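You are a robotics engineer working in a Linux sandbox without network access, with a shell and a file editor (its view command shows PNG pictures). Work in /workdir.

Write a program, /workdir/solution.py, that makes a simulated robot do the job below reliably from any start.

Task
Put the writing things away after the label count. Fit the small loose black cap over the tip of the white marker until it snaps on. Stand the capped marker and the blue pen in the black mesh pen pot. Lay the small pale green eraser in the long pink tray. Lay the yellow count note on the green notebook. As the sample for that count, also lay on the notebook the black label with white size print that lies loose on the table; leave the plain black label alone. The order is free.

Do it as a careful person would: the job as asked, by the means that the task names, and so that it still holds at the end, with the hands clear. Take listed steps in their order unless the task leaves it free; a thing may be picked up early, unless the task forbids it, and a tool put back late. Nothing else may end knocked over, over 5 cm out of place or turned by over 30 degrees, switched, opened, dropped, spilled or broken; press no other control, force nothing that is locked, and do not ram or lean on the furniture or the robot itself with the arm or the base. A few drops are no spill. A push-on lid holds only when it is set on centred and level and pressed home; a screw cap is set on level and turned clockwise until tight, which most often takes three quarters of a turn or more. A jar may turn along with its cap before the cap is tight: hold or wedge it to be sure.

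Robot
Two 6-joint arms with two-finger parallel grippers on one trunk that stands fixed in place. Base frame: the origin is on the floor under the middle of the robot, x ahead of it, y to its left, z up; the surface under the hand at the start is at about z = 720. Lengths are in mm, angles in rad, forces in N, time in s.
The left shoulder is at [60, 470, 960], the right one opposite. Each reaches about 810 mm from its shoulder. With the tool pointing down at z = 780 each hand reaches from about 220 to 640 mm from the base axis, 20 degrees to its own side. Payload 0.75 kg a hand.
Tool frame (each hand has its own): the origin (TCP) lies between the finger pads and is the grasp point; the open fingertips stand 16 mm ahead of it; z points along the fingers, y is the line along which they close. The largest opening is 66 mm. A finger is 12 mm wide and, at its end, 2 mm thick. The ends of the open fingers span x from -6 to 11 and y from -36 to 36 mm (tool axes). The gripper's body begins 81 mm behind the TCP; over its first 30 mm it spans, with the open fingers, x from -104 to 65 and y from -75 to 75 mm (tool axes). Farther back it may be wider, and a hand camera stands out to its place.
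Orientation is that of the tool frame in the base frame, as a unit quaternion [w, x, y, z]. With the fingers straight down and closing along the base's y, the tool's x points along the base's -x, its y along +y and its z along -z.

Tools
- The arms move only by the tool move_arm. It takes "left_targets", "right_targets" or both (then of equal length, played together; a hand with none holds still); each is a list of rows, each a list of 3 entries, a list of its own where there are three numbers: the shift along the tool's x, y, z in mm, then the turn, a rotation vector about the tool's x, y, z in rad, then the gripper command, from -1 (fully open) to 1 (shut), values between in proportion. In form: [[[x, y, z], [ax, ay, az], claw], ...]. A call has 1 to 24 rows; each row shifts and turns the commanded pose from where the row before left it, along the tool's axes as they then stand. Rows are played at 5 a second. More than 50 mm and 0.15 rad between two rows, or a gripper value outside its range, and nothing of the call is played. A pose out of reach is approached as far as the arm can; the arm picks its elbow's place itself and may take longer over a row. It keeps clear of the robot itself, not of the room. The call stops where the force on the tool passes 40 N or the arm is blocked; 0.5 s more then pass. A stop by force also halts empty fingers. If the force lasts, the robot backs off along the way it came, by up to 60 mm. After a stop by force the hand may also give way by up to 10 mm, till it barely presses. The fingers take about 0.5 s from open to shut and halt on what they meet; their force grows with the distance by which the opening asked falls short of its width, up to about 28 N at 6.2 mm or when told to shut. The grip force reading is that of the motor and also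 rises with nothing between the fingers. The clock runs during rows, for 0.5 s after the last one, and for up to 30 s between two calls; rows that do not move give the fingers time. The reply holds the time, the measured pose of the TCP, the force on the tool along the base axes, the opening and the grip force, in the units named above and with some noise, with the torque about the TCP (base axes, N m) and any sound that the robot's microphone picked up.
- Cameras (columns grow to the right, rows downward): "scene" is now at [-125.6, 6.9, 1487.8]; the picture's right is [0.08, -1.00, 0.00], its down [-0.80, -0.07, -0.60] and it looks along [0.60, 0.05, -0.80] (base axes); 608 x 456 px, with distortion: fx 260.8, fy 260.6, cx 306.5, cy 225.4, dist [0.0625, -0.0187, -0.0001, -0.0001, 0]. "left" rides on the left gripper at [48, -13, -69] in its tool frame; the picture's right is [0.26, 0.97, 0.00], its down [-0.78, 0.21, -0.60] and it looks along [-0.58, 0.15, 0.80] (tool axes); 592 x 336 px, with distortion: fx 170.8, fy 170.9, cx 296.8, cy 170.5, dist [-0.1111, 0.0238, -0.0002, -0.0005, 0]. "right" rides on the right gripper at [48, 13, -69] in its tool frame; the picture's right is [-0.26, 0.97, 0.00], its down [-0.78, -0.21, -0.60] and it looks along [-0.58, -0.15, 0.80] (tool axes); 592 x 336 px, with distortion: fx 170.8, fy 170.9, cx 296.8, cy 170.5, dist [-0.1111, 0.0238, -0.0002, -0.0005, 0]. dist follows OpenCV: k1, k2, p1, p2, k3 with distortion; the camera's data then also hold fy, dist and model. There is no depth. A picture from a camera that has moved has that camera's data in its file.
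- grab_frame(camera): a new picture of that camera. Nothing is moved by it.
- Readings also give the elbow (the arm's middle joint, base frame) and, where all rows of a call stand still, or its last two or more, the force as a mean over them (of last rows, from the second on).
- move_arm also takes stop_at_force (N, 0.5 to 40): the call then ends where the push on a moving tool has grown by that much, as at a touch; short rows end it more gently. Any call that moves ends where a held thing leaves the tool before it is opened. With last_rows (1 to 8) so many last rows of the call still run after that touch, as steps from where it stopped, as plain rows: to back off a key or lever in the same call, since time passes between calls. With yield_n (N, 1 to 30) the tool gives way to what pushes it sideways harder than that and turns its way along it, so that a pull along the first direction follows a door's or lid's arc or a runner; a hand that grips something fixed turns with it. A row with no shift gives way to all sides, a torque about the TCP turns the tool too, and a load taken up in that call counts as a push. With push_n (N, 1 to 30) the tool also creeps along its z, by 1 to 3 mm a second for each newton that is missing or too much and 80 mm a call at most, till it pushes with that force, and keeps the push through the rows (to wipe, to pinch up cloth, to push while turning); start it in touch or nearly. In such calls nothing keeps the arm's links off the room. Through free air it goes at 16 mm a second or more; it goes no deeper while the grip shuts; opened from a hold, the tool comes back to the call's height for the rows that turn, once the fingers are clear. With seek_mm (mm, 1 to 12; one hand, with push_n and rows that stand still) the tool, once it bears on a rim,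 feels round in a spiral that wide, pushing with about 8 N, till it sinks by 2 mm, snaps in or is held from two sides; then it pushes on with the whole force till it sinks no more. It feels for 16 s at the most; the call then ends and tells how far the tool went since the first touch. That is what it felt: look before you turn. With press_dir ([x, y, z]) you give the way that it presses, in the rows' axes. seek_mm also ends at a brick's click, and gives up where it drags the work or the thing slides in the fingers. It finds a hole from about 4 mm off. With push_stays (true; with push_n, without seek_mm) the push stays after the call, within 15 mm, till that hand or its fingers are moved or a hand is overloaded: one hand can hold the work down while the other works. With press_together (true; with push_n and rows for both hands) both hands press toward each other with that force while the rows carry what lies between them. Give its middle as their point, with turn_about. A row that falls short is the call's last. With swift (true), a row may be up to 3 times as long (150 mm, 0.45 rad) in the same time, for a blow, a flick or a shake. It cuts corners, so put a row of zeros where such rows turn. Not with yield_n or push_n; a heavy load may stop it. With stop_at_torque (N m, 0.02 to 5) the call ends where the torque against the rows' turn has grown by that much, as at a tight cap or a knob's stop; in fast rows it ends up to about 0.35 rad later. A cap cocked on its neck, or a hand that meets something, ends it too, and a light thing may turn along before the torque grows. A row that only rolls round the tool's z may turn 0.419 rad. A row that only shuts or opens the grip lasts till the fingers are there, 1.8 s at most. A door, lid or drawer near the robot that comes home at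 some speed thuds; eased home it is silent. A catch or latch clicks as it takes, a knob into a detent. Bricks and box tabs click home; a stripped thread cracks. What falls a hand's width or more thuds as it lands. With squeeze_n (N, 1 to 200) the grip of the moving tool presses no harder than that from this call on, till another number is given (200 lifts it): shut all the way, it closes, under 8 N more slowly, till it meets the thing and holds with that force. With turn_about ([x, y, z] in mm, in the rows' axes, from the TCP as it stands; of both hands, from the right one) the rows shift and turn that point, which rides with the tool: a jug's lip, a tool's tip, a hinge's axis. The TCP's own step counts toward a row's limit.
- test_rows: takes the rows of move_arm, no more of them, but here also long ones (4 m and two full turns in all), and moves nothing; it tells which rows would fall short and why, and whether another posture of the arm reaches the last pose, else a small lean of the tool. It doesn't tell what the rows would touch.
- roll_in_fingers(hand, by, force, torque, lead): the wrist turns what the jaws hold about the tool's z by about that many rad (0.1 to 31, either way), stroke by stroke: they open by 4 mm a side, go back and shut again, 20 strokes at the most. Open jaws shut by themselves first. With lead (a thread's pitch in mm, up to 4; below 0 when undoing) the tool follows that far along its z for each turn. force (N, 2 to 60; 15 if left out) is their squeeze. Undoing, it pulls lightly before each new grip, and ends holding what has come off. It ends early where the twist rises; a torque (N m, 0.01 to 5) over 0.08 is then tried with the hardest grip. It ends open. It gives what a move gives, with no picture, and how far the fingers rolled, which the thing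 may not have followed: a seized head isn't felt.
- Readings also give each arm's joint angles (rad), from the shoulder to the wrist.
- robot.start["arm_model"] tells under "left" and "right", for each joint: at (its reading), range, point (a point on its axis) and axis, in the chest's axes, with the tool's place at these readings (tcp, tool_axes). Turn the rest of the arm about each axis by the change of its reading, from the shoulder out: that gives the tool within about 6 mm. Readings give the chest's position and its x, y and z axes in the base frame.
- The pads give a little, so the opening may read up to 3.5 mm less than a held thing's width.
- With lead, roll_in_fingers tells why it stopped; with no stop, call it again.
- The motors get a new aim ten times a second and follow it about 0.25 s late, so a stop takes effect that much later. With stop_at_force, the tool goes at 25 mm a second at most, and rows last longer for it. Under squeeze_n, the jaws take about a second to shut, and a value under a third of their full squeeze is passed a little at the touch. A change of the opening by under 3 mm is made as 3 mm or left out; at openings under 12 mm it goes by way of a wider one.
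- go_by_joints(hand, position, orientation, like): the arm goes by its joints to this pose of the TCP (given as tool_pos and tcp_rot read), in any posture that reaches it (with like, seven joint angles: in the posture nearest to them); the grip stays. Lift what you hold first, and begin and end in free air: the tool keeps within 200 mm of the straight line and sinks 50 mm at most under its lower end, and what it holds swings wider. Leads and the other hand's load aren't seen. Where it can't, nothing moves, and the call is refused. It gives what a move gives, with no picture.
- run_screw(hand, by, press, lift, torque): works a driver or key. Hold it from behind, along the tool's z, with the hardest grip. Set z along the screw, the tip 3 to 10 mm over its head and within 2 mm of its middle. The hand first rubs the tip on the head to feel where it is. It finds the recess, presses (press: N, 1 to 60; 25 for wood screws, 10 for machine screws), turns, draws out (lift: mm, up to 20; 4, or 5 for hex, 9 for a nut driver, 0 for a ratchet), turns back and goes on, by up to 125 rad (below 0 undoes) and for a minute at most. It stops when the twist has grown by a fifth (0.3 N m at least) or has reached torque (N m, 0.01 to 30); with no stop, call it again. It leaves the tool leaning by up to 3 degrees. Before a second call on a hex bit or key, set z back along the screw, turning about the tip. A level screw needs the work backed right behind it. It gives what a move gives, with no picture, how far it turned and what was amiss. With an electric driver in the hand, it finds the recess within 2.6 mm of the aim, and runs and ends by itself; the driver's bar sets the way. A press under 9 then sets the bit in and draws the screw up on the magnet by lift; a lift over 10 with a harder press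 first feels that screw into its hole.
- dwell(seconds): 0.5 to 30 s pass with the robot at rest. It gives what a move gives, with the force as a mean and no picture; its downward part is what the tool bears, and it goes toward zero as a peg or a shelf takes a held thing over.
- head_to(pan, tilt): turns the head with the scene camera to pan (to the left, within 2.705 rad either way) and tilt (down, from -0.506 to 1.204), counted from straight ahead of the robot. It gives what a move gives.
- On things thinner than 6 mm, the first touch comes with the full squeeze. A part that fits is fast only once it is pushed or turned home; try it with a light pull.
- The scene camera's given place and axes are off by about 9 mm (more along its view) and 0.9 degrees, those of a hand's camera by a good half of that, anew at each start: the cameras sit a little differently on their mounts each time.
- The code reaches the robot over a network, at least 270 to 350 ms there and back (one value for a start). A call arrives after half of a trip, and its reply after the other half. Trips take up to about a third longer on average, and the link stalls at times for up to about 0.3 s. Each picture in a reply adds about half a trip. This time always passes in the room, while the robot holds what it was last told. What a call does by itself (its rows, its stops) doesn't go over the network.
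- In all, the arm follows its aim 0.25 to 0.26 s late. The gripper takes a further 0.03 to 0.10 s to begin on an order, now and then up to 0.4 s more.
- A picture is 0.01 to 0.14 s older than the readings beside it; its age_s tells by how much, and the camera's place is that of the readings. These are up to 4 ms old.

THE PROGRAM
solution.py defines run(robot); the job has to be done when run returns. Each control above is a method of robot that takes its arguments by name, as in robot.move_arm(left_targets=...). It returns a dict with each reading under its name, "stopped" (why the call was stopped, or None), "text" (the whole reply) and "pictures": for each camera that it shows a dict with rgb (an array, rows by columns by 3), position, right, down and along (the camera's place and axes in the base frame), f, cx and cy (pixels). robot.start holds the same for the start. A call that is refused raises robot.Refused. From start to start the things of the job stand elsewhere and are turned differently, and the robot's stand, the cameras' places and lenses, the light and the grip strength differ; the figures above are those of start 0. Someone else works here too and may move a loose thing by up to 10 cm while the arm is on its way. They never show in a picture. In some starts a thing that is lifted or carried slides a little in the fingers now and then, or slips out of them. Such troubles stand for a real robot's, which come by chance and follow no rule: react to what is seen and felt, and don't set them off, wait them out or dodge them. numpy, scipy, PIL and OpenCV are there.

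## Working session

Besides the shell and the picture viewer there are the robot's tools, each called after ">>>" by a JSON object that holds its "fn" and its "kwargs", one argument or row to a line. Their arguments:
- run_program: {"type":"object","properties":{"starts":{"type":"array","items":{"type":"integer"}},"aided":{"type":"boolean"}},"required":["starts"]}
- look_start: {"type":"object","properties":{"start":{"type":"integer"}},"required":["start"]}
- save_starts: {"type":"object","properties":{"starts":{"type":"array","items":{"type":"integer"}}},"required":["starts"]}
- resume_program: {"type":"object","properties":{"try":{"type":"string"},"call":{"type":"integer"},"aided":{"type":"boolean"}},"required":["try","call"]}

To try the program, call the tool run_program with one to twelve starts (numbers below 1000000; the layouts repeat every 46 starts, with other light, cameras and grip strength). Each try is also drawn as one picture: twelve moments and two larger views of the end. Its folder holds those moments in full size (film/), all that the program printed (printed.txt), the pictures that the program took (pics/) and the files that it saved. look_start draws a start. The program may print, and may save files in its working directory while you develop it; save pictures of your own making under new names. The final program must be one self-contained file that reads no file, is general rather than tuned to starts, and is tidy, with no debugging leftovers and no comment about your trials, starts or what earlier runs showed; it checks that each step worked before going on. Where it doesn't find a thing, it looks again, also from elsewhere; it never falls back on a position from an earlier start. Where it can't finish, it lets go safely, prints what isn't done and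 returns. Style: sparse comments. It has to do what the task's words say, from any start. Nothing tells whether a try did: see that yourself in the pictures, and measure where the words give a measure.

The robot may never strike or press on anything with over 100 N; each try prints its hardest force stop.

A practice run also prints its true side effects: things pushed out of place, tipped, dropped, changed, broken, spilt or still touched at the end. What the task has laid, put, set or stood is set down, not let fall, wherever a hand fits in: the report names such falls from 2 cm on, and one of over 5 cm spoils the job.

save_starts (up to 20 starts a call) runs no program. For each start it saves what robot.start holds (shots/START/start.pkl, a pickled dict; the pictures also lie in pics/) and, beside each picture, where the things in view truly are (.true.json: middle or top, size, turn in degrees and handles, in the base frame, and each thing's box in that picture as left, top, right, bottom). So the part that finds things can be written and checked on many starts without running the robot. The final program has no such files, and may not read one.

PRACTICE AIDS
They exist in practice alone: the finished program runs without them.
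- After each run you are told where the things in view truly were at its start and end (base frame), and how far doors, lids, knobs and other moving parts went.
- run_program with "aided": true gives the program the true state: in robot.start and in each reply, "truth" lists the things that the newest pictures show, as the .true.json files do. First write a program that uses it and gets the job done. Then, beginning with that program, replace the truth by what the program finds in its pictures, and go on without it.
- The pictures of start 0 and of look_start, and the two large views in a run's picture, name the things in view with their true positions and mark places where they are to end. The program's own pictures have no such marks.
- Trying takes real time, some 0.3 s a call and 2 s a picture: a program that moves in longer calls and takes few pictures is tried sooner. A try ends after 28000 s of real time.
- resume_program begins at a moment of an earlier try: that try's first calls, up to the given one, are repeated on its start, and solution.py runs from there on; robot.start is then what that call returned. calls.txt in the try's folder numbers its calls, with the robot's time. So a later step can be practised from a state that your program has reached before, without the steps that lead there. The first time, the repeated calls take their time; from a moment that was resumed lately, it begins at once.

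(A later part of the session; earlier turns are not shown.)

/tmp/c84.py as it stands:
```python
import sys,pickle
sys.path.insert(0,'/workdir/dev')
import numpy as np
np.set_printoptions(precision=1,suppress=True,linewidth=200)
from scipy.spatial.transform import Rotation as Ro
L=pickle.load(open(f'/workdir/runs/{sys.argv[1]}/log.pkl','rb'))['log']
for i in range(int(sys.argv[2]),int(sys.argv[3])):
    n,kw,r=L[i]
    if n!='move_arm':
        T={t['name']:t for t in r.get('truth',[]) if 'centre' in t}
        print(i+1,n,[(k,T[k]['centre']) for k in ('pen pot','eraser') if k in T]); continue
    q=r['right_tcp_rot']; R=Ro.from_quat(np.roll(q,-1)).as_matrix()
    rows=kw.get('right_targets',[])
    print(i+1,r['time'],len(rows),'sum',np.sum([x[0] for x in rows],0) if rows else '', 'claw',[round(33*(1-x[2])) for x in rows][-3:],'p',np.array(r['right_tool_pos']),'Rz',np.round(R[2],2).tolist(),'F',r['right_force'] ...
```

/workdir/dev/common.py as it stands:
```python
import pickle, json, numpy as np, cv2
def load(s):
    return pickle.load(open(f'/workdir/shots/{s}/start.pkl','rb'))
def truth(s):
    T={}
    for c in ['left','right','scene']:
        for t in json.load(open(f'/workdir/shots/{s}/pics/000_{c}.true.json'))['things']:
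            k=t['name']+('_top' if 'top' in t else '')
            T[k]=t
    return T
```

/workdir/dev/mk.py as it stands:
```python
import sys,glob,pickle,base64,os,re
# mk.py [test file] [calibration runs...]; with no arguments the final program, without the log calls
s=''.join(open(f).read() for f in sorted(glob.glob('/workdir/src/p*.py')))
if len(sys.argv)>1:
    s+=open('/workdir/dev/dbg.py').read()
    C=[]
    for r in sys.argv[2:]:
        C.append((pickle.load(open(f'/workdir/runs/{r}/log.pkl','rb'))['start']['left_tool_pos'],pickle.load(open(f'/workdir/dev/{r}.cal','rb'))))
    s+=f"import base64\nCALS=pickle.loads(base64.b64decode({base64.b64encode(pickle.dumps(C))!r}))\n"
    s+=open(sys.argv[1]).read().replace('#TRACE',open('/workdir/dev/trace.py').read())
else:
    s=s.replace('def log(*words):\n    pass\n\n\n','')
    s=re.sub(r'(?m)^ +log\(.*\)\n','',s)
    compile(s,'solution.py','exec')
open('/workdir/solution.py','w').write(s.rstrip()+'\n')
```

```bash
cd /workdir; for s in 84 130 176; do echo == $s; grep -v "^\[[0-9|]*\]    \(note\|tray\|pot\|marker\|label\|pen\|cap\)" runs/036_start$s/dbg.txt | cut -c1-200; done; python3 /tmp/c84.py 036_start176 38 66;  python3 /tmp/c84.py 036_start130 40 56
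```

```text
== 84
[38|87] calib None
[38|87] take_stock
[38|87]  bare, capped 0.93 0.74
[38|87]    eraser [ 233.9 -343.2  723.5] yaw 153 up 0 m 0.65 true [238.0, -343.0, 723.0] 
[38|87] job eraser
[38|87] pick right eraser
[40|0]  refind 1.57 eraser [ 234.9 -342.   723.5] yaw 153 up 0 m 0.83 true [238.0, -343.0, 723.0]
[42|126]  lowered right p [ 232.8 -339.8  727.2] lean 34 w 32.2 g 0.4 F [-6.6, -5.5, 25.9] miss [0.3 0.5 1.7]
[47|134]  holding right True 7.8
[47|134] picked right p [ 235.9 -339.9  755.9] lean 33 w 7.8 g 26.5 F [7.5, 1.6, -14.8]
[47|134] set_down right eraser
[49|0]  holding right True 7.6
[49|0]  refind 1.54 tray [ 472.9 -234.7  725.5] yaw 90 up 0 m 0.98 true [475.0, -235.0, 725.0]
[54|150] set right p [ 472.2 -413.9  783.6] lean 30 w 18.8 g 0.0 F [10.1, -0.3, -11.0]
[54|150] confirm eraser
[55|0] confirmed eraser [ 472.1 -416.4  727.5] yaw 89 up 0 m 0.95 true [476.0, -417.0, 727.0]
[55|0] take_stock
[89|236]  bare, capped 0.93 0.72
[89|236]    eraser [ 473.1 -418.3  727.5] yaw 95 up 0 m 0.54 true [476.0, -417.0, 727.0] DONE
[89|236] recover
== 130
[38|85] calib None
[38|85] take_stock
[38|85]  bare, capped 0.93 0.74
[38|85]    eraser [ 233.9 -342.7  723.5] yaw 149 up 0 m 0.76 true [238.0, -343.0, 723.0] 
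[38|85] job eraser
[38|85] pick right eraser
[40|0]  refind 1.22 eraser [ 233.6 -343.4  723.5] yaw 153 up 0 m 0.86 true [238.0, -343.0, 723.0]
[46|128]  lowered right p [ 232.9 -341.   726.4] lean 36 w 31.0 g 0.0 F [-2.2, 1.6, 12.7] miss [1.9 0.4 0.9]
[49|132]  STOP right stopped in row 2 (right hand): the force on the tool passed its limit at 46 N (the readings are from after the stop); the commanded pose is now the measured one
[51|136]  holding right True 7.5
[51|136] picked right p [ 230.3 -340.7  755.3] lean 36 w 7.5 g 32.5 F [7.2, 0.5, -13.8]
[51|136] set_down right eraser
[53|0]  holding right True 7.5
[53|0]  refind 1.61 tray [ 472.2 -238.8  725.5] yaw 89 up 0 m 0.88 true [475.0, -235.0, 725.0]
[60|154] set right p [ 471.4 -135.7  784.8] lean 34 w 18.6 g 0.1 F [12.9, 7.5, -10.1]
[60|154] confirm eraser
[61|0] confirmed eraser [ 479.  -155.   727.5] yaw 90 up 0 m 0.88 true [482.0, -153.0, 727.0]
[61|0] take_stock
[96|239]  bare, capped 0.9 0.68
[96|239]    eraser [ 479.7 -154.2  727.5] yaw 93 up 0 m 0.68 true [482.0, -153.0, 727.0] DONE
[96|239] recover
== 176
[38|86] calib None
[38|86] take_stock
[38|86]  bare, capped 0.94 0.76
[38|86]    eraser [ 233.6 -342.4  723.5] yaw 157 up 0 m 0.64 true [238.0, -343.0, 723.0] 
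[38|86] job eraser
[38|86] pick right eraser
[41|0]  refind 6.37 eraser [ 230.2 -339.3  723.5] yaw 140 up 0 m 0.41 true [238.0, -343.0, 723.0]
[42|125]   STOP right out of reach
[42|125]  !! pick Trouble the right arm stopped: out of reach
[42|125] recover
[46|131] take_stock
[81|217]  bare, capped 0.95 0.73
[81|217]    eraser [ 234.  -342.9  723.5] yaw 162 up 0 m 0.57 true [238.0, -343.0, 723.0] 
[81|217] job eraser
[81|217] pick right eraser
[83|0]  refind 3.03 eraser [ 232.1 -341.9  723.5] yaw 154 up 0 m 0.87 true [238.0, -343.0, 723.0]
[88|255]  lowered right p [ 229.7 -340.1  726.2] lean 32 w 32.0 g 0.0 F [-3.0, 0.1, 3.4] miss [-0.5 -0.6  1.3]
[91|260]  holding right True 7.6
[91|260] picked right p [ 235.5 -338.8  755.6] lean 31 w 7.6 g 32.6 F [8.3, 0.5, -14.4]
[91|260] set_down right eraser
[94|0]  holding right True 7.3
[94|0]  refind 1.57 tray [ 471.9 -236.6  725.5] yaw 89 up 0 m 0.93 true [475.0, -235.0, 725.0]
[101|281] set right p [ 474.  -238.7  787.1] lean 28 w 18.2 g 0.0 F [17.8, 14.2, -8.0]
[101|281] confirm eraser
[102|0] confirmed eraser [ 474.9 -226.2  727.5] yaw 88 up 0 m 0.91 true [479.0, -227.0, 727.0]
[102|0] take_stock
[136|367]  bare, capped 0.93 0.74
[136|367]    eraser [ 475.8 -228.   727.5] yaw 97 up 0 m 0.70 true [479.0, -227.0, 727.0] DONE
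[136|367] recover
39 121.8 24 sum [-18.9  37.4 211.5] claw [32, 32, 32] p [ 241.6 -347.9  783.1] Rz [-0.47, 0.24, -0.85] F [1.9, -1.0, 6.1] w 32.0 0.0 
40 122.8 1 sum [0. 0. 0.] claw [32] p [ 241.4 -347.8  781.9] Rz [-0.47, 0.24, -0.85] F [3.2, -0.1, 6.1] w 32.0 0.0 
41 grab_frame [('pen pot', [320.0, -294.0, 769.0]), ('eraser', [238.0, -343.0, 723.0])]
42 124.8 5 sum [16.1 -1.9 31.4] claw [32, 32, 32] p [ 237.7 -345.9  760.5] Rz [-0.47, 0.25, -0.85] F [3.9, 1.9, 5.5] w 32.0 0.1 
43 126.3 3 sum [0. 0. 0.] claw [32, 32, 32] p [ 237.2 -346.1  760.3] Rz [-0.47, 0.25, -0.85] F [3.5, 1.1, 4.5] w 32.0 0.0 
44 127.9 4 sum [-13.7  -7.9 -14.9] claw [32, 32, 32] p [ 244.5 -343.2  770.4] Rz [-0.48, 0.21, -0.85] F [9.0, -1.1, -12.2] w 32.0 0.0 
45 129.3 3 sum [-19.6   3.1 -31.1] claw [32, 32, 32] p [ 245.1 -342.7  804.6] Rz [-0.49, 0.21, -0.85] F [-1.4, 0.2, -13.1] w 32.0 0.1 
46 130.8 0 sum  claw [] p [ 245.5 -342.6  804.8] Rz [-0.49, 0.21, -0.85] F [-0.7, -0.4, -12.7] w 32.0 0.0 
47 136.5 24 sum [  43.9  -55.7 -198.8] claw [32, 32, 32] p [ 245.9 -479.8  981.4] Rz [-0.03, -0.04, -1.0] F [3.2, -1.6, -8.5] w 32.0 0.1 
48 go_by_joints [('pen pot', [320.0, -294.0, 769.0]), ('eraser', [238.0, -343.0, 723.0])]
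49 grab_frame [('pen pot', [320.0, -294.0, 769.0]), ('eraser', [238.0, -343.0, 723.0])]
50 141.9 0 sum  claw [] p [ 247.5 -479.   984.4] Rz [-0.03, -0.04, -1.0] F [2.2, -1.0, -5.6] w 32.0 0.1 
51 grab_frame [('pen pot', [320.0, -294.0, 769.0]), ('eraser', [238.0, -343.0, 723.0])]
52 145.9 0 sum  claw [] p [ 248.  -479.   985.1] Rz [-0.04, -0.04, -1.0] F [1.6, -0.5, -3.9] w 32.0 0.2 
53 grab_frame [('eraser', [238.0, -343.0, 723.0])]
54 150.3 0 sum  claw [] p [ 248.2 -479.   985.6] Rz [-0.04, -0.04, -1.0] F [2.5, 0.5, -2.7] w 32.0 0.0 
55 grab_frame [('pen pot', [320.0, -294.0, 769.0]), ('eraser', [238.0, -343.0, 723.0])]
56 156.5 0 sum  claw [] p [ 248.1 -479.1  985.6] Rz [-0.04, -0.04, -1.0] F [4.0, 0.3, -1.1] w 32.0 0.1 
57 158.9 0 sum  claw [] p [ 248.1 -479.1  985.6] Rz [-0.04, -0.04, -1.0] F [5.3, 0.4, -0.7] w 32.0 0.0 
58 grab_frame [('pen pot', [320.0, -294.0, 769.0]), ('eraser', [238.0, -343.0, 723.0])]
59 162.8 0 sum  claw [] p [ 248.  -479.   985.7] Rz [-0.04, -0.04, -1.0] F [3.3, -0.9, -0.5] w 32.0 0.0 
60 grab_frame [('eraser', [238.0, -343.0, 723.0])]
61 167.6 0 sum  claw [] p [ 248.  -479.   985.8] Rz [-0.04, -0.04, -1.0] F [3.1, -0.1, -0.2] w 32.0 0.1 
62 grab_frame [('pen pot', [320.0, -294.0, 769.0]), ('eraser', [238.0, -343.0, 723.0])]
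63 172.0 0 sum  claw [] p [ 248.  -479.   985.9] Rz [-0.04, -0.04, -1.0] F [3.5, -0.8, -1.0] w 32.0 0.0 
64 grab_frame [('eraser', [238.0, -343.0, 723.0])]
65 177.6 0 sum  claw [] p [ 247.9 -479.   986. ] Rz [-0.04, -0.04, -1.0] F [2.3, 0.6, -1.1] w 32.0 0.0 
66 181.4 15 sum [-23.  232.2  67.4] claw [32, 32, 32] p [ 308.9 -248.3  919.5] Rz [-0.05, 0.01, -1.0] F [-7.4, -8.8, 0.1] w 32.0 0.1 
41 121.7 4 sum [-18.8  -6.5  29.5] claw [32, 32, 32] p [ 242.1 -354.1  742.4] Rz [0.54, 0.17, -0.83] F [-7.1, -0.4, 9.5] w 31.9 0.1 
42 123.0 2 sum [ 5.2 -2.9  0.8] claw [32, 32] p [ 238.6 -353.5  742.8] Rz [0.55, 0.16, -0.82] F [-6.2, -0.4, 4.6] w 31.9 0.1 
43 124.2 2 sum [ 1.3 -0.8 -0. ] claw [32, 32] p [ 237.4 -353.5  743. ] Rz [0.55, 0.15, -0.82] F [-6.0, -2.4, 5.2] w 31.9 0.0 
44 125.8 4 sum [-9.   1.4  7.6] claw [32, 32, 32] p [ 239.  -352.5  735.1] Rz [0.54, 0.17, -0.82] F [-7.3, -3.6, 22.1] w 32.2 0.5 
45 127.0 2 sum [ 3.6 -3.6 -0.1] claw [32, 32] p [ 238.9 -352.9  734.8] Rz [0.55, 0.16, -0.82] F [-3.6, 1.5, 10.0] w 31.3 0.0 
46 128.2 2 sum [ 1.2 -1.6 -0. ] claw [32, 32] p [ 238.6 -353.   735.2] Rz [0.55, 0.16, -0.82] F [-2.2, 1.6, 12.7] w 31.0 0.0 
47 129.8 4 sum [0. 0. 0.] claw [23, 23, 23] p [ 236.5 -355.1  734.3] Rz [0.55, 0.15, -0.82] F [0.4, -4.1, 12.7] w 24.1 1.0 
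48 131.0 2 sum [-5.4  5.   0.7] claw [23, 23] p [ 237.1 -354.6  734.2] Rz [0.55, 0.16, -0.82] F [-1.3, -13.7, 31.5] w 25.2 4.8 
49 132.4 7 sum [0. 0. 0.] claw [0, 0, 0] p [ 234.8 -356.8  734. ] Rz [0.55, 0.16, -0.82] F [1.9, 0.2, 4.0] w 19.7 0.0 stopped in row 2 (right hand):
50 134.1 4 sum [  1.5  14.1 -15.8] claw [0, 0, 0] p [ 244.8 -353.9  745.7] Rz [0.53, 0.2, -0.82] F [4.2, 0.1, -13.2] w 7.5 32.8 
51 135.7 4 sum [ 17.6  -2.8 -11.7] claw [0, 0, 0] p [ 236.4 -353.   764.2] Rz [0.55, 0.17, -0.82] F [7.2, 0.5, -13.8] w 7.5 32.5 
52 141.4 23 sum [ 54.3 268.8  67.9] claw [0, 0, 0] p [ 469.7 -144.2  774. ] Rz [0.5, 0.19, -0.84] F [-3.3, -2.9, 6.1] w 7.5 33.2 
53 grab_frame [('pen pot', [320.0, -292.0, 769.0]), ('eraser', [477.0, -151.0, 766.0])]
54 143.3 3 sum [-9.4  3.  18.7] claw [0, 0, 0] p [ 473.2 -142.5  752.9] Rz [0.51, 0.21, -0.84] F [-9.3, -6.2, 7.1] w 7.5 32.9 
55 144.5 2 sum [-1.6 -5.   2.2] claw [0, 0] p [ 471.1 -142.3  750.5] Rz [0.51, 0.2, -0.84] F [-12.0, -6.3, 5.7] w 7.5 33.3 
56 145.8 2 sum [-1.  -2.4 -0. ] claw [0, 0] p [ 469.4 -143.8  749.5] Rz [0.5, 0.18, -0.85] F [-11.3, -6.0, 5.6] w 7.5 32.9 
```

```bash
cd /workdir; python3 dev/mk.py; grep -n "log(\|print(\|open(\|pickle\|truth" solution.py; awk 'length>120' solution.py; wc -l solution.py; python3 -m pyflakes solution.py 2>&1 | head; (cd dev; OMP_NUM_THREADS=1 timeout 300 python3 fake.py 0 4 38 2>&1 | tail -5); cp solution.py /tmp/final_037.py; rm -rf /tmp/src_037; cp -r src /tmp/src_037
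```

```text
152:        u, v = np.log(g / r), np.log(b / g)
559:    shade = np.log(rgb.astype(np.float32) + 15) * weight[..., None]
1957:                print(f"{job}: {trouble}")
1970:        print("Stopped:", trouble)
1975:    print("Not done: " + ", ".join(tidy.left_to_do()) if tidy.left_to_do() else "Everything is put away.")
1975 solution.py
python3.13: No module named pyflakes
0 r:eras(p0 r0 s0 g32) eras! slide l:labe(p0 r0 s90 g32) labe! r:mark(p-10 r0 s0 g31) lay-r l:mark(p-10 r0 s0 g25) r:cap(p0 r0 s0 g48) capp! l:pen(p0 r0 s0 g32) pen! slide l:note(p0 r0 s90 g32) note!  [107, 1073] 7
label: there is no way to slide the label
4 r:eras(p-40 r0 s-0 g3) eras! slide l:mark(p0 r0 s0 g31) r:cap(p8 r-6 s0 g5) capp! r:pen(p30 r0 s0 g19) lay-r l:pen(p0 r0 s-0 g32) pen! l:note(p0 r0 s0 g17) note! slide l:labe(p0 r0 s90 g14) labe!  [109, 1081] 15
38 r:eras(p29 r15 s14 g7) eras! slide l:labe(p0 r0 s90 g32) labe! l:mark(p0 r0 s0 g31) r:cap(p0 r0 s0 g45) capp! l:pen(p0 r0 s-0 g32) pen! l:note(p0 r0 s0 g17) note!  [91, 867] 10
```

>>> {"fn": "run_program", "kwargs": {
  "starts": [40,41,42,43,44,45,1001,2002,3003,4004]
}}

```text
start 40: the program ran to its end; ended at 1143 s after 501 calls; force stops 0; side effects: none; picture: runs/037_start40/film.png
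truly, at the start (base frame, mm): marker pen middle [414.0, 49.0, 727.0], turned -90.0 degrees; pen pot top [273.0, -191.0, 724.0], turned -156.0 degrees; pen middle [233.0, 68.0, 725.0], turned -45.0 degrees; eraser middle [367.0, -285.0, 723.0], turned 146.0 degrees; pen tray top [472.0, -296.0, 724.0], turned 89.0 degrees; count note middle [450.0, 60.0, 720.0], its own corners [[421.0, 73.0, 721.0], [436.0, 32.0, 720.0], [479.0, 47.0, 721.0], [465.0, 88.0, 721.0]], 100% lying open; notebook middle [376.0, 302.0, 726.0], turned -133.0 degrees; lone size label middle [410.0, -50.0, 721.0], its own corners [[396.0, -48.0, 721.0], [401.0, -61.0, 721.0], [424.0, -52.0, 721.0], [419.0, -39.0, 721.0]], 100% lying open; pen pot middle [273.0, -191.0, 769.0], turned -156.0 degrees; long pink tray middle [472.0, -296.0, 725.0], turned 89.0 degrees; xxxl size label middle [542.0, 182.0, 728.0], its own corners [[548.0, 194.0, 730.0], [536.0, 193.0, 725.0], [535.0, 170.0, 726.0], [548.0, 170.0, 733.0]], 100% lying open; xxxl size label middle [548.0, 174.0, 729.0], its own corners [[544.0, 187.0, 727.0], [557.0, 185.0, 731.0], [553.0, 161.0, 731.0], [540.0, 163.0, 728.0]], 100% lying open; marker cap middle [289.0, -80.0, 736.0], turned -90.0 degrees; xxxl size label middle [550.0, 214.0, 729.0], its own corners [[559.0, 224.0, 730.0], [545.0, 227.0, 729.0], [541.0, 203.0, 728.0], [554.0, 201.0, 730.0]], 100% lying open; xxxl size label middle [556.0, 165.0, 727.0], its own corners [[565.0, 175.0, 728.0], [552.0, 178.0, 726.0], [547.0, 155.0, 726.0], [560.0, 152.0, 727.0]], 100% lying open; xxxl size label middle [561.0, 207.0, 732.0], its own corners [[548.0, 205.0, 733.0], [557.0, 194.0, 734.0], [575.0, 210.0, 730.0], [565.0, 221.0, 731.0]], 100% lying open
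truly, at the end (base frame, mm): marker pen middle [262.0, -209.0, 788.0], turned 17.0 degrees; pen pot top [273.0, -190.0, 724.0], turned -156.0 degrees; pen middle [296.0, -179.0, 794.0], turned 23.0 degrees; pen tray top [472.0, -296.0, 724.0], turned 89.0 degrees; count note middle [407.0, 247.0, 734.0], its own corners [[376.0, 255.0, 735.0], [399.0, 217.0, 735.0], [438.0, 240.0, 733.0], [416.0, 278.0, 733.0]], 100% lying open; notebook middle [376.0, 302.0, 726.0], turned -133.0 degrees; lone size label middle [378.0, 300.0, 734.0], its own corners [[364.0, 303.0, 734.0], [369.0, 290.0, 734.0], [391.0, 297.0, 734.0], [387.0, 311.0, 734.0]], 100% lying open; marker cap middle [255.0, -222.0, 843.0], turned -49.0 degrees; count slip middle [400.0, -600.0, 720.0], its own corners [[388.0, -592.0, 721.0], [394.0, -613.0, 721.0], [411.0, -609.0, 721.0], [406.0, -587.0, 721.0]], 100% lying open; pen pot middle [273.0, -190.0, 769.0], turned -156.0 degrees; long pink tray middle [472.0, -296.0, 725.0], turned 89.0 degrees; filled mailing bag middle [570.0, -413.0, 765.0]
Everything is put away.

start 41: the program ran to its end; ended at 1188 s after 487 calls; force stops 0; side effects: none; picture: runs/037_start41/film.png
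truly, at the start (base frame, mm): marker pen middle [414.0, -1.0, 727.0], turned -90.0 degrees; pen pot top [359.0, -218.0, 724.0], turned -131.0 degrees; pen middle [329.0, -41.0, 725.0], turned -9.0 degrees; eraser middle [371.0, -305.0, 723.0], turned -125.0 degrees; pen tray top [476.0, -285.0, 724.0], turned -90.0 degrees; count note middle [450.0, 10.0, 720.0], its own corners [[421.0, 23.0, 721.0], [436.0, -18.0, 720.0], [479.0, -3.0, 721.0], [465.0, 38.0, 721.0]], 100% lying open; notebook middle [316.0, 308.0, 726.0], turned 155.0 degrees; lone size label middle [410.0, -100.0, 721.0], its own corners [[396.0, -98.0, 721.0], [401.0, -111.0, 721.0], [424.0, -102.0, 721.0], [419.0, -89.0, 721.0]], 100% lying open; pen pot middle [359.0, -218.0, 769.0], turned -131.0 degrees; long pink tray middle [476.0, -285.0, 725.0], turned -90.0 degrees; xxxl size label middle [542.0, 132.0, 728.0], its own corners [[548.0, 144.0, 730.0], [536.0, 144.0, 725.0], [535.0, 120.0, 726.0], [548.0, 120.0, 733.0]], 100% lying open; xxxl size label middle [548.0, 124.0, 729.0], its own corners [[544.0, 137.0, 727.0], [557.0, 135.0, 731.0], [553.0, 111.0, 731.0], [540.0, 113.0, 728.0]], 100% lying open; xxxl size label middle [556.0, 115.0, 727.0], its own corners [[565.0, 126.0, 728.0], [552.0, 128.0, 726.0], [547.0, 105.0, 726.0], [560.0, 102.0, 727.0]], 100% lying open; xxxl size label middle [569.0, 107.0, 730.0], its own corners [[580.0, 117.0, 730.0], [582.0, 103.0, 730.0], [559.0, 98.0, 729.0], [556.0, 112.0, 731.0]], 100% lying open; marker cap middle [289.0, -130.0, 736.0], turned -90.0 degrees; xxxl size label middle [550.0, 164.0, 729.0], its own corners [[559.0, 174.0, 730.0], [545.0, 177.0, 729.0], [541.0, 153.0, 728.0], [554.0, 151.0, 730.0]], 100% lying open
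truly, at the end (base frame, mm): marker pen middle [379.0, -207.0, 788.0], turned 48.0 degrees; pen pot top [359.0, -218.0, 724.0], turned -131.0 degrees; pen middle [336.0, -218.0, 793.0], turned 3.0 degrees; eraser middle [475.0, -199.0, 727.0], turned 90.0 degrees; pen tray top [475.0, -285.0, 724.0], turned -90.0 degrees; count note middle [312.0, 309.0, 733.0], its own corners [[283.0, 323.0, 734.0], [297.0, 281.0, 734.0], [340.0, 295.0, 733.0], [327.0, 337.0, 733.0]], 100% lying open; notebook middle [316.0, 308.0, 726.0], turned 155.0 degrees; lone size label middle [354.0, 357.0, 734.0], its own corners [[342.0, 351.0, 734.0], [353.0, 343.0, 734.0], [367.0, 362.0, 734.0], [356.0, 371.0, 734.0]], 100% lying open; marker cap middle [388.0, -201.0, 844.0], turned -85.0 degrees; count slip middle [400.0, -650.0, 720.0], its own corners [[389.0, -642.0, 721.0], [394.0, -663.0, 721.0], [411.0, -658.0, 721.0], [406.0, -637.0, 721.0]], 100% lying open; pen pot middle [359.0, -218.0, 769.0], turned -131.0 degrees; filled mailing bag middle [570.0, -463.0, 765.0]; long pink tray middle [475.0, -285.0, 725.0], turned -90.0 degrees
label: there is no way to slide the label
Everything is put away.

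start 42: the program ran to its end; ended at 1134 s after 482 calls; force stops 0; side effects: none; picture: runs/037_start42/film.png
truly, at the start (base frame, mm): marker pen middle [464.0, -51.0, 727.0], turned -90.0 degrees; pen pot top [429.0, -334.0, 724.0], turned 138.0 degrees; pen middle [302.0, -131.0, 725.0], turned -171.0 degrees; eraser middle [263.0, -244.0, 723.0], turned -153.0 degrees; pen tray top [525.0, -335.0, 724.0], turned -90.0 degrees; count note middle [500.0, -40.0, 720.0], its own corners [[471.0, -27.0, 721.0], [486.0, -68.0, 720.0], [529.0, -53.0, 721.0], [515.0, -12.0, 721.0]], 100% lying open; notebook middle [322.0, 117.0, 726.0], turned 140.0 degrees; lone size label middle [460.0, -150.0, 721.0], its own corners [[446.0, -148.0, 721.0], [451.0, -161.0, 721.0], [474.0, -152.0, 721.0], [469.0, -139.0, 721.0]], 100% lying open; pen pot middle [429.0, -334.0, 769.0], turned 138.0 degrees; marker cap middle [339.0, -180.0, 736.0], turned -90.0 degrees; long pink tray middle [525.0, -335.0, 725.0], turned -90.0 degrees; tape tag middle [583.0, -140.0, 721.0], turned -72.0 degrees; filled mailing bag middle [620.0, -513.0, 765.0]; xxxl size label middle [592.0, 82.0, 728.0], its own corners [[598.0, 94.0, 730.0], [586.0, 93.0, 725.0], [585.0, 70.0, 726.0], [598.0, 70.0, 733.0]], 100% lying open; xxxl size label middle [598.0, 74.0, 729.0], its own corners [[594.0, 87.0, 727.0], [607.0, 85.0, 731.0], [603.0, 61.0, 731.0], [590.0, 63.0, 728.0]], 100% lying open; xxxl size label middle [611.0, 107.0, 732.0], its own corners [[598.0, 105.0, 733.0], [607.0, 94.0, 734.0], [625.0, 110.0, 730.0], [615.0, 121.0, 731.0]], 100% lying open
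truly, at the end (base frame, mm): marker pen middle [441.0, -315.0, 788.0], turned 45.0 degrees; pen middle [435.0, -359.0, 793.0], turned 90.0 degrees; pen tray top [525.0, -335.0, 724.0], turned -90.0 degrees; count note middle [294.0, 61.0, 733.0], its own corners [[265.0, 75.0, 734.0], [278.0, 33.0, 734.0], [322.0, 47.0, 733.0], [309.0, 89.0, 733.0]], 100% lying open; notebook middle [322.0, 117.0, 726.0], turned 140.0 degrees; lone size label middle [322.0, 121.0, 734.0], its own corners [[308.0, 124.0, 734.0], [313.0, 111.0, 734.0], [336.0, 119.0, 734.0], [331.0, 132.0, 734.0]], 100% lying open; marker cap middle [449.0, -304.0, 843.0], turned 127.0 degrees; pen pot middle [429.0, -334.0, 769.0], turned 138.0 degrees; count slip middle [450.0, -700.0, 720.0], its own corners [[438.0, -692.0, 721.0], [444.0, -713.0, 721.0], [461.0, -709.0, 721.0], [456.0, -687.0, 721.0]], 100% lying open; long pink tray middle [525.0, -335.0, 725.0], turned -90.0 degrees; filled mailing bag middle [620.0, -513.0, 765.0]
Everything is put away.

start 43: the program ran to its end; ended at 1900 s after 730 calls; force stops 0; side effects: marker on the floor; picture: runs/037_start43/film.png
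truly, at the start (base frame, mm): marker pen middle [464.0, -51.0, 727.0], turned -90.0 degrees; pen pot top [433.0, -398.0, 724.0], turned -155.0 degrees; pen middle [302.0, -79.0, 725.0], turned -63.0 degrees; eraser middle [251.0, -265.0, 723.0], turned -177.0 degrees; pen tray top [525.0, -335.0, 724.0], turned -90.0 degrees; count note middle [500.0, -40.0, 720.0], its own corners [[471.0, -27.0, 721.0], [486.0, -68.0, 720.0], [529.0, -53.0, 721.0], [515.0, -12.0, 721.0]], 100% lying open; notebook middle [370.0, 182.0, 726.0], turned 106.0 degrees; lone size label middle [460.0, -150.0, 721.0], its own corners [[446.0, -148.0, 721.0], [451.0, -161.0, 721.0], [474.0, -152.0, 721.0], [469.0, -139.0, 721.0]], 100% lying open; marker cap middle [339.0, -180.0, 736.0], turned -90.0 degrees; pen pot middle [433.0, -398.0, 769.0], turned -155.0 degrees; long pink tray middle [525.0, -335.0, 725.0], turned -90.0 degrees; tape tag middle [583.0, -140.0, 721.0], turned -72.0 degrees; xxxl size label middle [592.0, 82.0, 728.0], its own corners [[598.0, 94.0, 730.0], [586.0, 93.0, 725.0], [585.0, 70.0, 726.0], [598.0, 70.0, 733.0]], 100% lying open; square number 8 tub middle [650.0, 106.0, 756.0], turned -90.0 degrees; filled mailing bag middle [620.0, -513.0, 765.0]; number 7 tub middle [728.0, -184.0, 742.0], turned -101.0 degrees
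truly, at the end (base frame, mm): pen middle [451.0, -397.0, 790.0], turned 167.0 degrees; eraser middle [527.0, -255.0, 727.0], turned -90.0 degrees; pen tray top [525.0, -335.0, 724.0], turned -90.0 degrees; count note middle [436.0, 167.0, 733.0], its own corners [[407.0, 180.0, 735.0], [422.0, 139.0, 735.0], [466.0, 155.0, 733.0], [450.0, 196.0, 733.0]], 100% lying open; notebook middle [370.0, 182.0, 726.0], turned 106.0 degrees; lone size label middle [368.0, 184.0, 734.0], its own corners [[354.0, 186.0, 734.0], [359.0, 173.0, 734.0], [381.0, 182.0, 734.0], [376.0, 195.0, 734.0]], 100% lying open; marker cap middle [290.0, -330.0, 736.0], turned -83.0 degrees; pen pot middle [432.0, -398.0, 769.0], turned -155.0 degrees; long pink tray middle [525.0, -335.0, 725.0], turned -90.0 degrees; filled mailing bag middle [620.0, -513.0, 765.0]
capped marker: the hands find no place to meet
capped marker: the marker wasn't found
capped marker: the marker wasn't found
capped marker: the marker wasn't found
capped marker: the marker wasn't found
capped marker: the marker wasn't found
capped marker: the marker wasn't found
capped marker: the marker wasn't found
capped marker: the marker wasn't found
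Not done: capped marker

start 44: the program ran to its end; ended at 1210 s after 491 calls; force stops 0; side effects: none; picture: runs/037_start44/film.png
truly, at the start (base frame, mm): marker pen middle [464.0, -1.0, 727.0], turned -90.0 degrees; pen pot top [423.0, -191.0, 724.0], turned -73.0 degrees; pen middle [327.0, 131.0, 725.0], turned 14.0 degrees; eraser middle [347.0, -226.0, 723.0], turned -46.0 degrees; pen tray top [536.0, -240.0, 724.0], turned 90.0 degrees; count note middle [500.0, 10.0, 720.0], its own corners [[471.0, 23.0, 721.0], [486.0, -18.0, 720.0], [529.0, -3.0, 721.0], [515.0, 38.0, 721.0]], 100% lying open; notebook middle [431.0, 303.0, 726.0], turned -36.0 degrees; lone size label middle [460.0, -100.0, 721.0], its own corners [[446.0, -98.0, 721.0], [451.0, -111.0, 721.0], [474.0, -102.0, 721.0], [469.0, -89.0, 721.0]], 100% lying open; pen pot middle [423.0, -191.0, 769.0], turned -73.0 degrees; long pink tray middle [536.0, -240.0, 725.0], turned 90.0 degrees; marker cap middle [339.0, -130.0, 736.0], turned -90.0 degrees; tape tag middle [583.0, -90.0, 721.0], turned -72.0 degrees; filled mailing bag middle [620.0, -463.0, 765.0]; xxxl size label middle [592.0, 132.0, 728.0], its own corners [[598.0, 144.0, 730.0], [586.0, 143.0, 725.0], [585.0, 120.0, 726.0], [598.0, 120.0, 733.0]], 100% lying open; xxxl size label middle [605.0, 186.0, 730.0], its own corners [[609.0, 172.0, 731.0], [618.0, 182.0, 733.0], [602.0, 199.0, 728.0], [592.0, 189.0, 728.0]], 100% lying open; square number 8 tub middle [650.0, 156.0, 756.0], turned -90.0 degrees
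truly, at the end (base frame, mm): marker pen middle [443.0, -182.0, 788.0], turned 42.0 degrees; pen pot top [423.0, -191.0, 724.0], turned -73.0 degrees; pen middle [399.0, -184.0, 793.0], turned -25.0 degrees; count note middle [414.0, 240.0, 734.0], its own corners [[382.0, 237.0, 734.0], [416.0, 208.0, 734.0], [446.0, 243.0, 734.0], [412.0, 272.0, 734.0]], 100% lying open; notebook middle [431.0, 303.0, 726.0], turned -36.0 degrees; lone size label middle [434.0, 305.0, 734.0], its own corners [[420.0, 307.0, 734.0], [425.0, 294.0, 734.0], [448.0, 302.0, 734.0], [443.0, 316.0, 734.0]], 100% lying open; count slip middle [450.0, -650.0, 720.0], its own corners [[438.0, -642.0, 721.0], [444.0, -663.0, 721.0], [461.0, -659.0, 721.0], [456.0, -637.0, 721.0]], 100% lying open; marker cap middle [454.0, -176.0, 843.0], turned -45.0 degrees; pen pot middle [423.0, -191.0, 769.0], turned -73.0 degrees; filled mailing bag middle [620.0, -463.0, 765.0]
note: the left hand can't reach
Everything is put away.

start 45: the program ran to its end; ended at 1046 s after 441 calls; force stops 0; side effects: none; picture: runs/037_start45/film.png
truly, at the start (base frame, mm): marker pen middle [464.0, -1.0, 727.0], turned -90.0 degrees; pen pot top [304.0, -210.0, 724.0], turned -5.0 degrees; pen middle [285.0, -14.0, 725.0], turned -59.0 degrees; eraser middle [339.0, -287.0, 723.0], turned -66.0 degrees; pen tray top [525.0, -285.0, 724.0], turned -90.0 degrees; count note middle [500.0, 10.0, 720.0], its own corners [[471.0, 23.0, 721.0], [486.0, -18.0, 720.0], [529.0, -3.0, 721.0], [515.0, 38.0, 721.0]], 100% lying open; notebook middle [340.0, 185.0, 726.0], turned -72.0 degrees; lone size label middle [460.0, -100.0, 721.0], its own corners [[446.0, -98.0, 721.0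], [451.0, -111.0, 721.0], [474.0, -102.0, 721.0], [469.0, -89.0, 721.0]], 100% lying open; pen pot middle [304.0, -210.0, 769.0], turned -5.0 degrees; marker cap middle [339.0, -130.0, 736.0], turned -90.0 degrees; long pink tray middle [525.0, -285.0, 725.0], turned -90.0 degrees; xxxl size label middle [592.0, 132.0, 728.0], its own corners [[598.0, 144.0, 730.0], [586.0, 143.0, 725.0], [585.0, 120.0, 726.0], [598.0, 120.0, 733.0]], 100% lying open; xxxl size label middle [605.0, 186.0, 730.0], its own corners [[609.0, 172.0, 731.0], [618.0, 182.0, 733.0], [602.0, 199.0, 728.0], [592.0, 189.0, 728.0]], 100% lying open; filled mailing bag middle [620.0, -463.0, 765.0]; xxxl size label middle [625.0, 171.0, 729.0], its own corners [[628.0, 184.0, 730.0], [615.0, 180.0, 731.0], [622.0, 157.0, 728.0], [635.0, 161.0, 727.0]], 100% lying open; tape tag middle [583.0, -90.0, 721.0], turned -72.0 degrees
truly, at the end (base frame, mm): marker pen middle [333.0, -207.0, 788.0], turned -8.0 degrees; pen pot top [311.0, -210.0, 724.0], turned -1.0 degrees; pen middle [286.0, -225.0, 795.0], turned 65.0 degrees; pen tray top [525.0, -285.0, 724.0], turned -90.0 degrees; count note middle [286.0, 145.0, 734.0], its own corners [[257.0, 159.0, 734.0], [271.0, 117.0, 734.0], [315.0, 132.0, 734.0], [301.0, 173.0, 733.0]], 100% lying open; notebook middle [340.0, 185.0, 726.0], turned -72.0 degrees; lone size label middle [343.0, 184.0, 734.0], its own corners [[330.0, 187.0, 734.0], [334.0, 174.0, 734.0], [357.0, 182.0, 734.0], [352.0, 195.0, 734.0]], 100% lying open; marker cap middle [347.0, -216.0, 842.0], turned 42.0 degrees; pen pot middle [311.0, -210.0, 769.0], turned -1.0 degrees; count slip middle [450.0, -650.0, 720.0], its own corners [[438.0, -642.0, 721.0], [444.0, -663.0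, 721.0], [461.0, -659.0, 721.0], [456.0, -637.0, 721.0]], 100% lying open; long pink tray middle [525.0, -285.0, 725.0], turned -90.0 degrees; filled mailing bag middle [620.0, -463.0, 765.0]
Everything is put away.

start 1001: the program ran to its end; ended at 1087 s after 469 calls; force stops 0; side effects: none; picture: runs/037_start1001/film.png
truly, at the start (base frame, mm): marker pen middle [464.0, -51.0, 727.0], turned -90.0 degrees; pen pot top [434.0, -320.0, 724.0], turned -120.0 degrees; pen middle [281.0, 24.0, 725.0], turned 25.0 degrees; eraser middle [252.0, -306.0, 723.0], turned 17.0 degrees; pen tray top [534.0, -292.0, 724.0], turned -91.0 degrees; count note middle [500.0, -40.0, 720.0], its own corners [[471.0, -27.0, 721.0], [486.0, -68.0, 720.0], [529.0, -53.0, 721.0], [515.0, -12.0, 721.0]], 100% lying open; notebook middle [355.0, 214.0, 726.0], turned -5.0 degrees; lone size label middle [460.0, -150.0, 721.0], its own corners [[446.0, -148.0, 721.0], [451.0, -161.0, 721.0], [474.0, -152.0, 721.0], [469.0, -139.0, 721.0]], 100% lying open; pen pot middle [434.0, -320.0, 769.0], turned -120.0 degrees; marker cap middle [339.0, -180.0, 736.0], turned -90.0 degrees; long pink tray middle [534.0, -292.0, 725.0], turned -91.0 degrees; tape tag middle [583.0, -140.0, 721.0], turned -72.0 degrees; xxxl size label middle [592.0, 82.0, 728.0], its own corners [[598.0, 94.0, 730.0], [586.0, 93.0, 725.0], [585.0, 70.0, 726.0], [598.0, 70.0, 733.0]], 100% lying open; xxxl size label middle [600.0, 114.0, 729.0], its own corners [[609.0, 124.0, 730.0], [595.0, 127.0, 729.0], [591.0, 103.0, 728.0], [604.0, 101.0, 730.0]], 100% lying open; xxxl size label middle [611.0, 107.0, 732.0], its own corners [[598.0, 105.0, 733.0], [607.0, 94.0, 734.0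], [625.0, 110.0, 730.0], [615.0, 121.0, 731.0]], 100% lying open; xxxl size label middle [605.0, 136.0, 730.0], its own corners [[609.0, 122.0, 731.0], [618.0, 132.0, 733.0], [602.0, 149.0, 728.0], [592.0, 139.0, 728.0]], 100% lying open
truly, at the end (base frame, mm): marker pen middle [434.0, -297.0, 788.0], turned 75.0 degrees; pen middle [448.0, -342.0, 794.0], turned 125.0 degrees; pen tray top [534.0, -292.0, 724.0], turned -91.0 degrees; count note middle [370.0, 153.0, 733.0], its own corners [[341.0, 166.0, 734.0], [356.0, 124.0, 734.0], [399.0, 139.0, 733.0], [385.0, 181.0, 733.0]], 100% lying open; notebook middle [355.0, 214.0, 726.0], turned -5.0 degrees; lone size label middle [355.0, 212.0, 734.0], its own corners [[341.0, 214.0, 734.0], [346.0, 201.0, 734.0], [369.0, 210.0, 734.0], [363.0, 223.0, 734.0]], 100% lying open; marker cap middle [434.0, -283.0, 843.0], turned 162.0 degrees; pen pot middle [434.0, -320.0, 769.0], turned -120.0 degrees; long pink tray middle [534.0, -292.0, 725.0], turned -91.0 degrees; filled mailing bag middle [620.0, -513.0, 765.0]
Everything is put away.

start 2002: the program ran to its end; ended at 1164 s after 504 calls; force stops 0; side effects: none; picture: runs/037_start2002/film.png
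truly, at the start (base frame, mm): marker pen middle [464.0, -51.0, 727.0], turned -90.0 degrees; pen pot top [426.0, -382.0, 724.0], turned 107.0 degrees; pen middle [272.0, -71.0, 725.0], turned -120.0 degrees; eraser middle [340.0, -467.0, 723.0], turned -63.0 degrees; pen tray top [526.0, -335.0, 724.0], turned -90.0 degrees; count note middle [500.0, -40.0, 720.0], its own corners [[471.0, -27.0, 721.0], [486.0, -68.0, 720.0], [529.0, -53.0, 721.0], [515.0, -12.0, 721.0]], 100% lying open; notebook middle [431.0, 221.0, 726.0], turned -154.0 degrees; lone size label middle [460.0, -150.0, 721.0], its own corners [[446.0, -148.0, 721.0], [451.0, -161.0, 721.0], [474.0, -152.0, 721.0], [469.0, -139.0, 721.0]], 100% lying open; pen pot middle [426.0, -382.0, 769.0], turned 107.0 degrees; long pink tray middle [526.0, -335.0, 725.0], turned -90.0 degrees; marker cap middle [339.0, -180.0, 736.0], turned -90.0 degrees; xxxl size label middle [592.0, 82.0, 728.0], its own corners [[598.0, 94.0, 730.0], [586.0, 94.0, 725.0], [585.0, 70.0, 726.0], [598.0, 70.0, 733.0]], 100% lying open; xxxl size label middle [598.0, 74.0, 729.0], its own corners [[594.0, 87.0, 727.0], [607.0, 85.0, 731.0], [603.0, 61.0, 731.0], [590.0, 63.0, 728.0]], 100% lying open; xxxl size label middle [600.0, 114.0, 729.0], its own corners [[609.0, 124.0, 730.0], [595.0, 127.0, 729.0], [591.0, 103.0, 728.0], [604.0, 101.0, 730.0]], 100% lying open; xxxl size label middle [611.0, 107.0, 732.0], its own corners [[598.0, 105.0, 733.0], [607.0, 94.0, 734.0], [625.0, 110.0, 730.0], [615.0, 121.0, 731.0]], 100% lying open; xxxl size label middle [605.0, 136.0, 730.0], its own corners [[609.0, 122.0, 731.0], [618.0, 132.0, 733.0], [602.0, 149.0, 728.0], [592.0, 139.0, 728.0]], 100% lying open
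truly, at the end (base frame, mm): marker pen middle [425.0, -362.0, 788.0], turned 73.0 degrees; pen middle [405.0, -397.0, 793.0], turned 37.0 degrees; pen tray top [526.0, -335.0, 724.0], turned -90.0 degrees; count note middle [460.0, 161.0, 734.0], its own corners [[430.0, 173.0, 735.0], [447.0, 132.0, 735.0], [489.0, 149.0, 733.0], [473.0, 190.0, 733.0]], 100% lying open; notebook middle [431.0, 221.0, 726.0], turned -154.0 degrees; lone size label middle [427.0, 223.0, 735.0], its own corners [[414.0, 225.0, 734.0], [419.0, 212.0, 734.0], [440.0, 220.0, 734.0], [436.0, 233.0, 734.0]], 100% lying open; marker cap middle [427.0, -348.0, 843.0], turned 160.0 degrees; pen pot middle [424.0, -384.0, 769.0], turned 105.0 degrees; long pink tray middle [526.0, -335.0, 725.0], turned -90.0 degrees; filled mailing bag middle [620.0, -513.0, 765.0]
Everything is put away.

start 3003: the program ran to its end; ended at 1353 s after 561 calls; force stops 0; side effects: none; picture: runs/037_start3003/film.png
truly, at the start (base frame, mm): marker pen middle [464.0, -51.0, 727.0], turned -90.0 degrees; pen pot top [330.0, -298.0, 724.0], turned -144.0 degrees; pen middle [300.0, -142.0, 725.0], turned -8.0 degrees; eraser middle [280.0, -443.0, 723.0], turned -68.0 degrees; pen tray top [525.0, -335.0, 724.0], turned -90.0 degrees; count note middle [500.0, -40.0, 720.0], its own corners [[471.0, -27.0, 721.0], [486.0, -68.0, 720.0], [529.0, -53.0, 721.0], [515.0, -12.0, 721.0]], 100% lying open; notebook middle [329.0, 233.0, 726.0], turned -30.0 degrees; lone size label middle [460.0, -150.0, 721.0], its own corners [[446.0, -148.0, 721.0], [451.0, -161.0, 721.0], [474.0, -152.0, 721.0], [469.0, -139.0, 721.0]], 100% lying open; pen pot middle [330.0, -298.0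, 769.0], turned -144.0 degrees; marker cap middle [339.0, -180.0, 736.0], turned -90.0 degrees; long pink tray middle [525.0, -335.0, 725.0], turned -90.0 degrees; tape tag middle [583.0, -140.0, 721.0], turned -72.0 degrees; filled mailing bag middle [620.0, -513.0, 765.0]; stray blank label middle [652.0, -108.0, 721.0], its own corners [[640.0, -115.0, 721.0], [652.0, -122.0, 721.0], [664.0, -100.0, 721.0], [651.0, -94.0, 721.0]], 100% lying open
truly, at the end (base frame, mm): marker pen middle [322.0, -279.0, 788.0], turned 107.0 degrees; pen pot top [333.0, -299.0, 724.0], turned -143.0 degrees; pen middle [354.0, -312.0, 793.0], turned 140.0 degrees; eraser middle [526.0, -335.0, 727.0], turned 90.0 degrees; pen tray top [525.0, -335.0, 724.0], turned -90.0 degrees; count note middle [357.0, 285.0, 734.0], its own corners [[328.0, 298.0, 733.0], [343.0, 257.0, 733.0], [387.0, 272.0, 733.0], [372.0, 314.0, 733.0]], 100% lying open; notebook middle [329.0, 233.0, 726.0], turned -30.0 degrees; lone size label middle [331.0, 227.0, 735.0], its own corners [[332.0, 213.0, 734.0], [343.0, 222.0, 734.0], [329.0, 240.0, 737.0], [318.0, 232.0, 734.0]], 100% lying open; marker cap middle [315.0, -268.0, 843.0], turned -128.0 degrees; pen pot middle [333.0, -299.0, 769.0], turned -143.0 degrees; long pink tray middle [525.0, -335.0, 725.0], turned -90.0 degrees; filled mailing bag middle [620.0, -513.0, 765.0]
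label: the label isn't seen where it was put
Everything is put away.

start 4004: the program ran to its end; ended at 1016 s after 438 calls; force stops 0; side effects: none; picture: runs/037_start4004/film.png
truly, at the start (base frame, mm): marker pen middle [414.0, 49.0, 727.0], turned -90.0 degrees; pen pot top [373.0, -214.0, 724.0], turned -23.0 degrees; pen middle [250.0, 70.0, 725.0], turned -122.0 degrees; eraser middle [325.0, -122.0, 723.0], turned -68.0 degrees; pen tray top [475.0, -235.0, 724.0], turned -90.0 degrees; count note middle [450.0, 60.0, 720.0], its own corners [[421.0, 73.0, 721.0], [436.0, 32.0, 720.0], [479.0, 47.0, 721.0], [465.0, 88.0, 721.0]], 100% lying open; notebook middle [376.0, 254.0, 726.0], turned 81.0 degrees; lone size label middle [410.0, -50.0, 721.0], its own corners [[396.0, -48.0, 721.0], [401.0, -61.0, 721.0], [424.0, -52.0, 721.0], [419.0, -39.0, 721.0]], 100% lying open; pen pot middle [373.0, -214.0, 769.0], turned -23.0 degrees; marker cap middle [289.0, -80.0, 736.0], turned -90.0 degrees; xxxl size label middle [542.0, 182.0, 728.0], its own corners [[548.0, 194.0, 730.0], [536.0, 193.0, 725.0], [535.0, 170.0, 726.0], [548.0, 170.0, 733.0]], 100% lying open; long pink tray middle [475.0, -235.0, 725.0], turned -90.0 degrees; xxxl size label middle [555.0, 236.0, 730.0], its own corners [[559.0, 222.0, 731.0], [568.0, 232.0, 733.0], [552.0, 249.0, 728.0], [542.0, 239.0, 728.0]], 100% lying open; square number 8 tub middle [600.0, 206.0, 756.0], turned -90.0 degrees; tape tag middle [533.0, -40.0, 721.0], turned -72.0 degrees; xxxl size label middle [607.0, 157.0, 732.0], its own corners [[612.0, 170.0, 735.0], [621.0, 159.0, 733.0], [602.0, 145.0, 730.0], [593.0, 156.0, 731.0]], 100% lying open
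truly, at the end (base frame, mm): marker pen middle [396.0, -210.0, 788.0], turned -15.0 degrees; pen pot top [374.0, -213.0, 724.0], turned -23.0 degrees; pen middle [349.0, -212.0, 793.0], turned 2.0 degrees; eraser middle [481.0, -129.0, 727.0], turned -90.0 degrees; count note middle [432.0, 210.0, 734.0], its own corners [[403.0, 223.0, 735.0], [418.0, 182.0, 735.0], [461.0, 197.0, 733.0], [446.0, 239.0, 733.0]], 100% lying open; notebook middle [376.0, 254.0, 726.0], turned 81.0 degrees; lone size label middle [378.0, 256.0, 734.0], its own corners [[365.0, 258.0, 734.0], [370.0, 245.0, 734.0], [392.0, 254.0, 734.0], [387.0, 267.0, 734.0]], 100% lying open; count slip middle [400.0, -600.0, 720.0], its own corners [[388.0, -592.0, 721.0], [394.0, -613.0, 721.0], [411.0, -609.0, 721.0], [406.0, -587.0, 721.0]], 100% lying open; marker cap middle [410.0, -210.0, 843.0], turned 63.0 degrees; pen pot middle [374.0, -213.0, 769.0], turned -23.0 degrees; filled mailing bag middle [570.0, -413.0, 765.0]; long pink tray middle [475.0, -235.0, 725.0], turned -90.0 degrees
Everything is put away.
```

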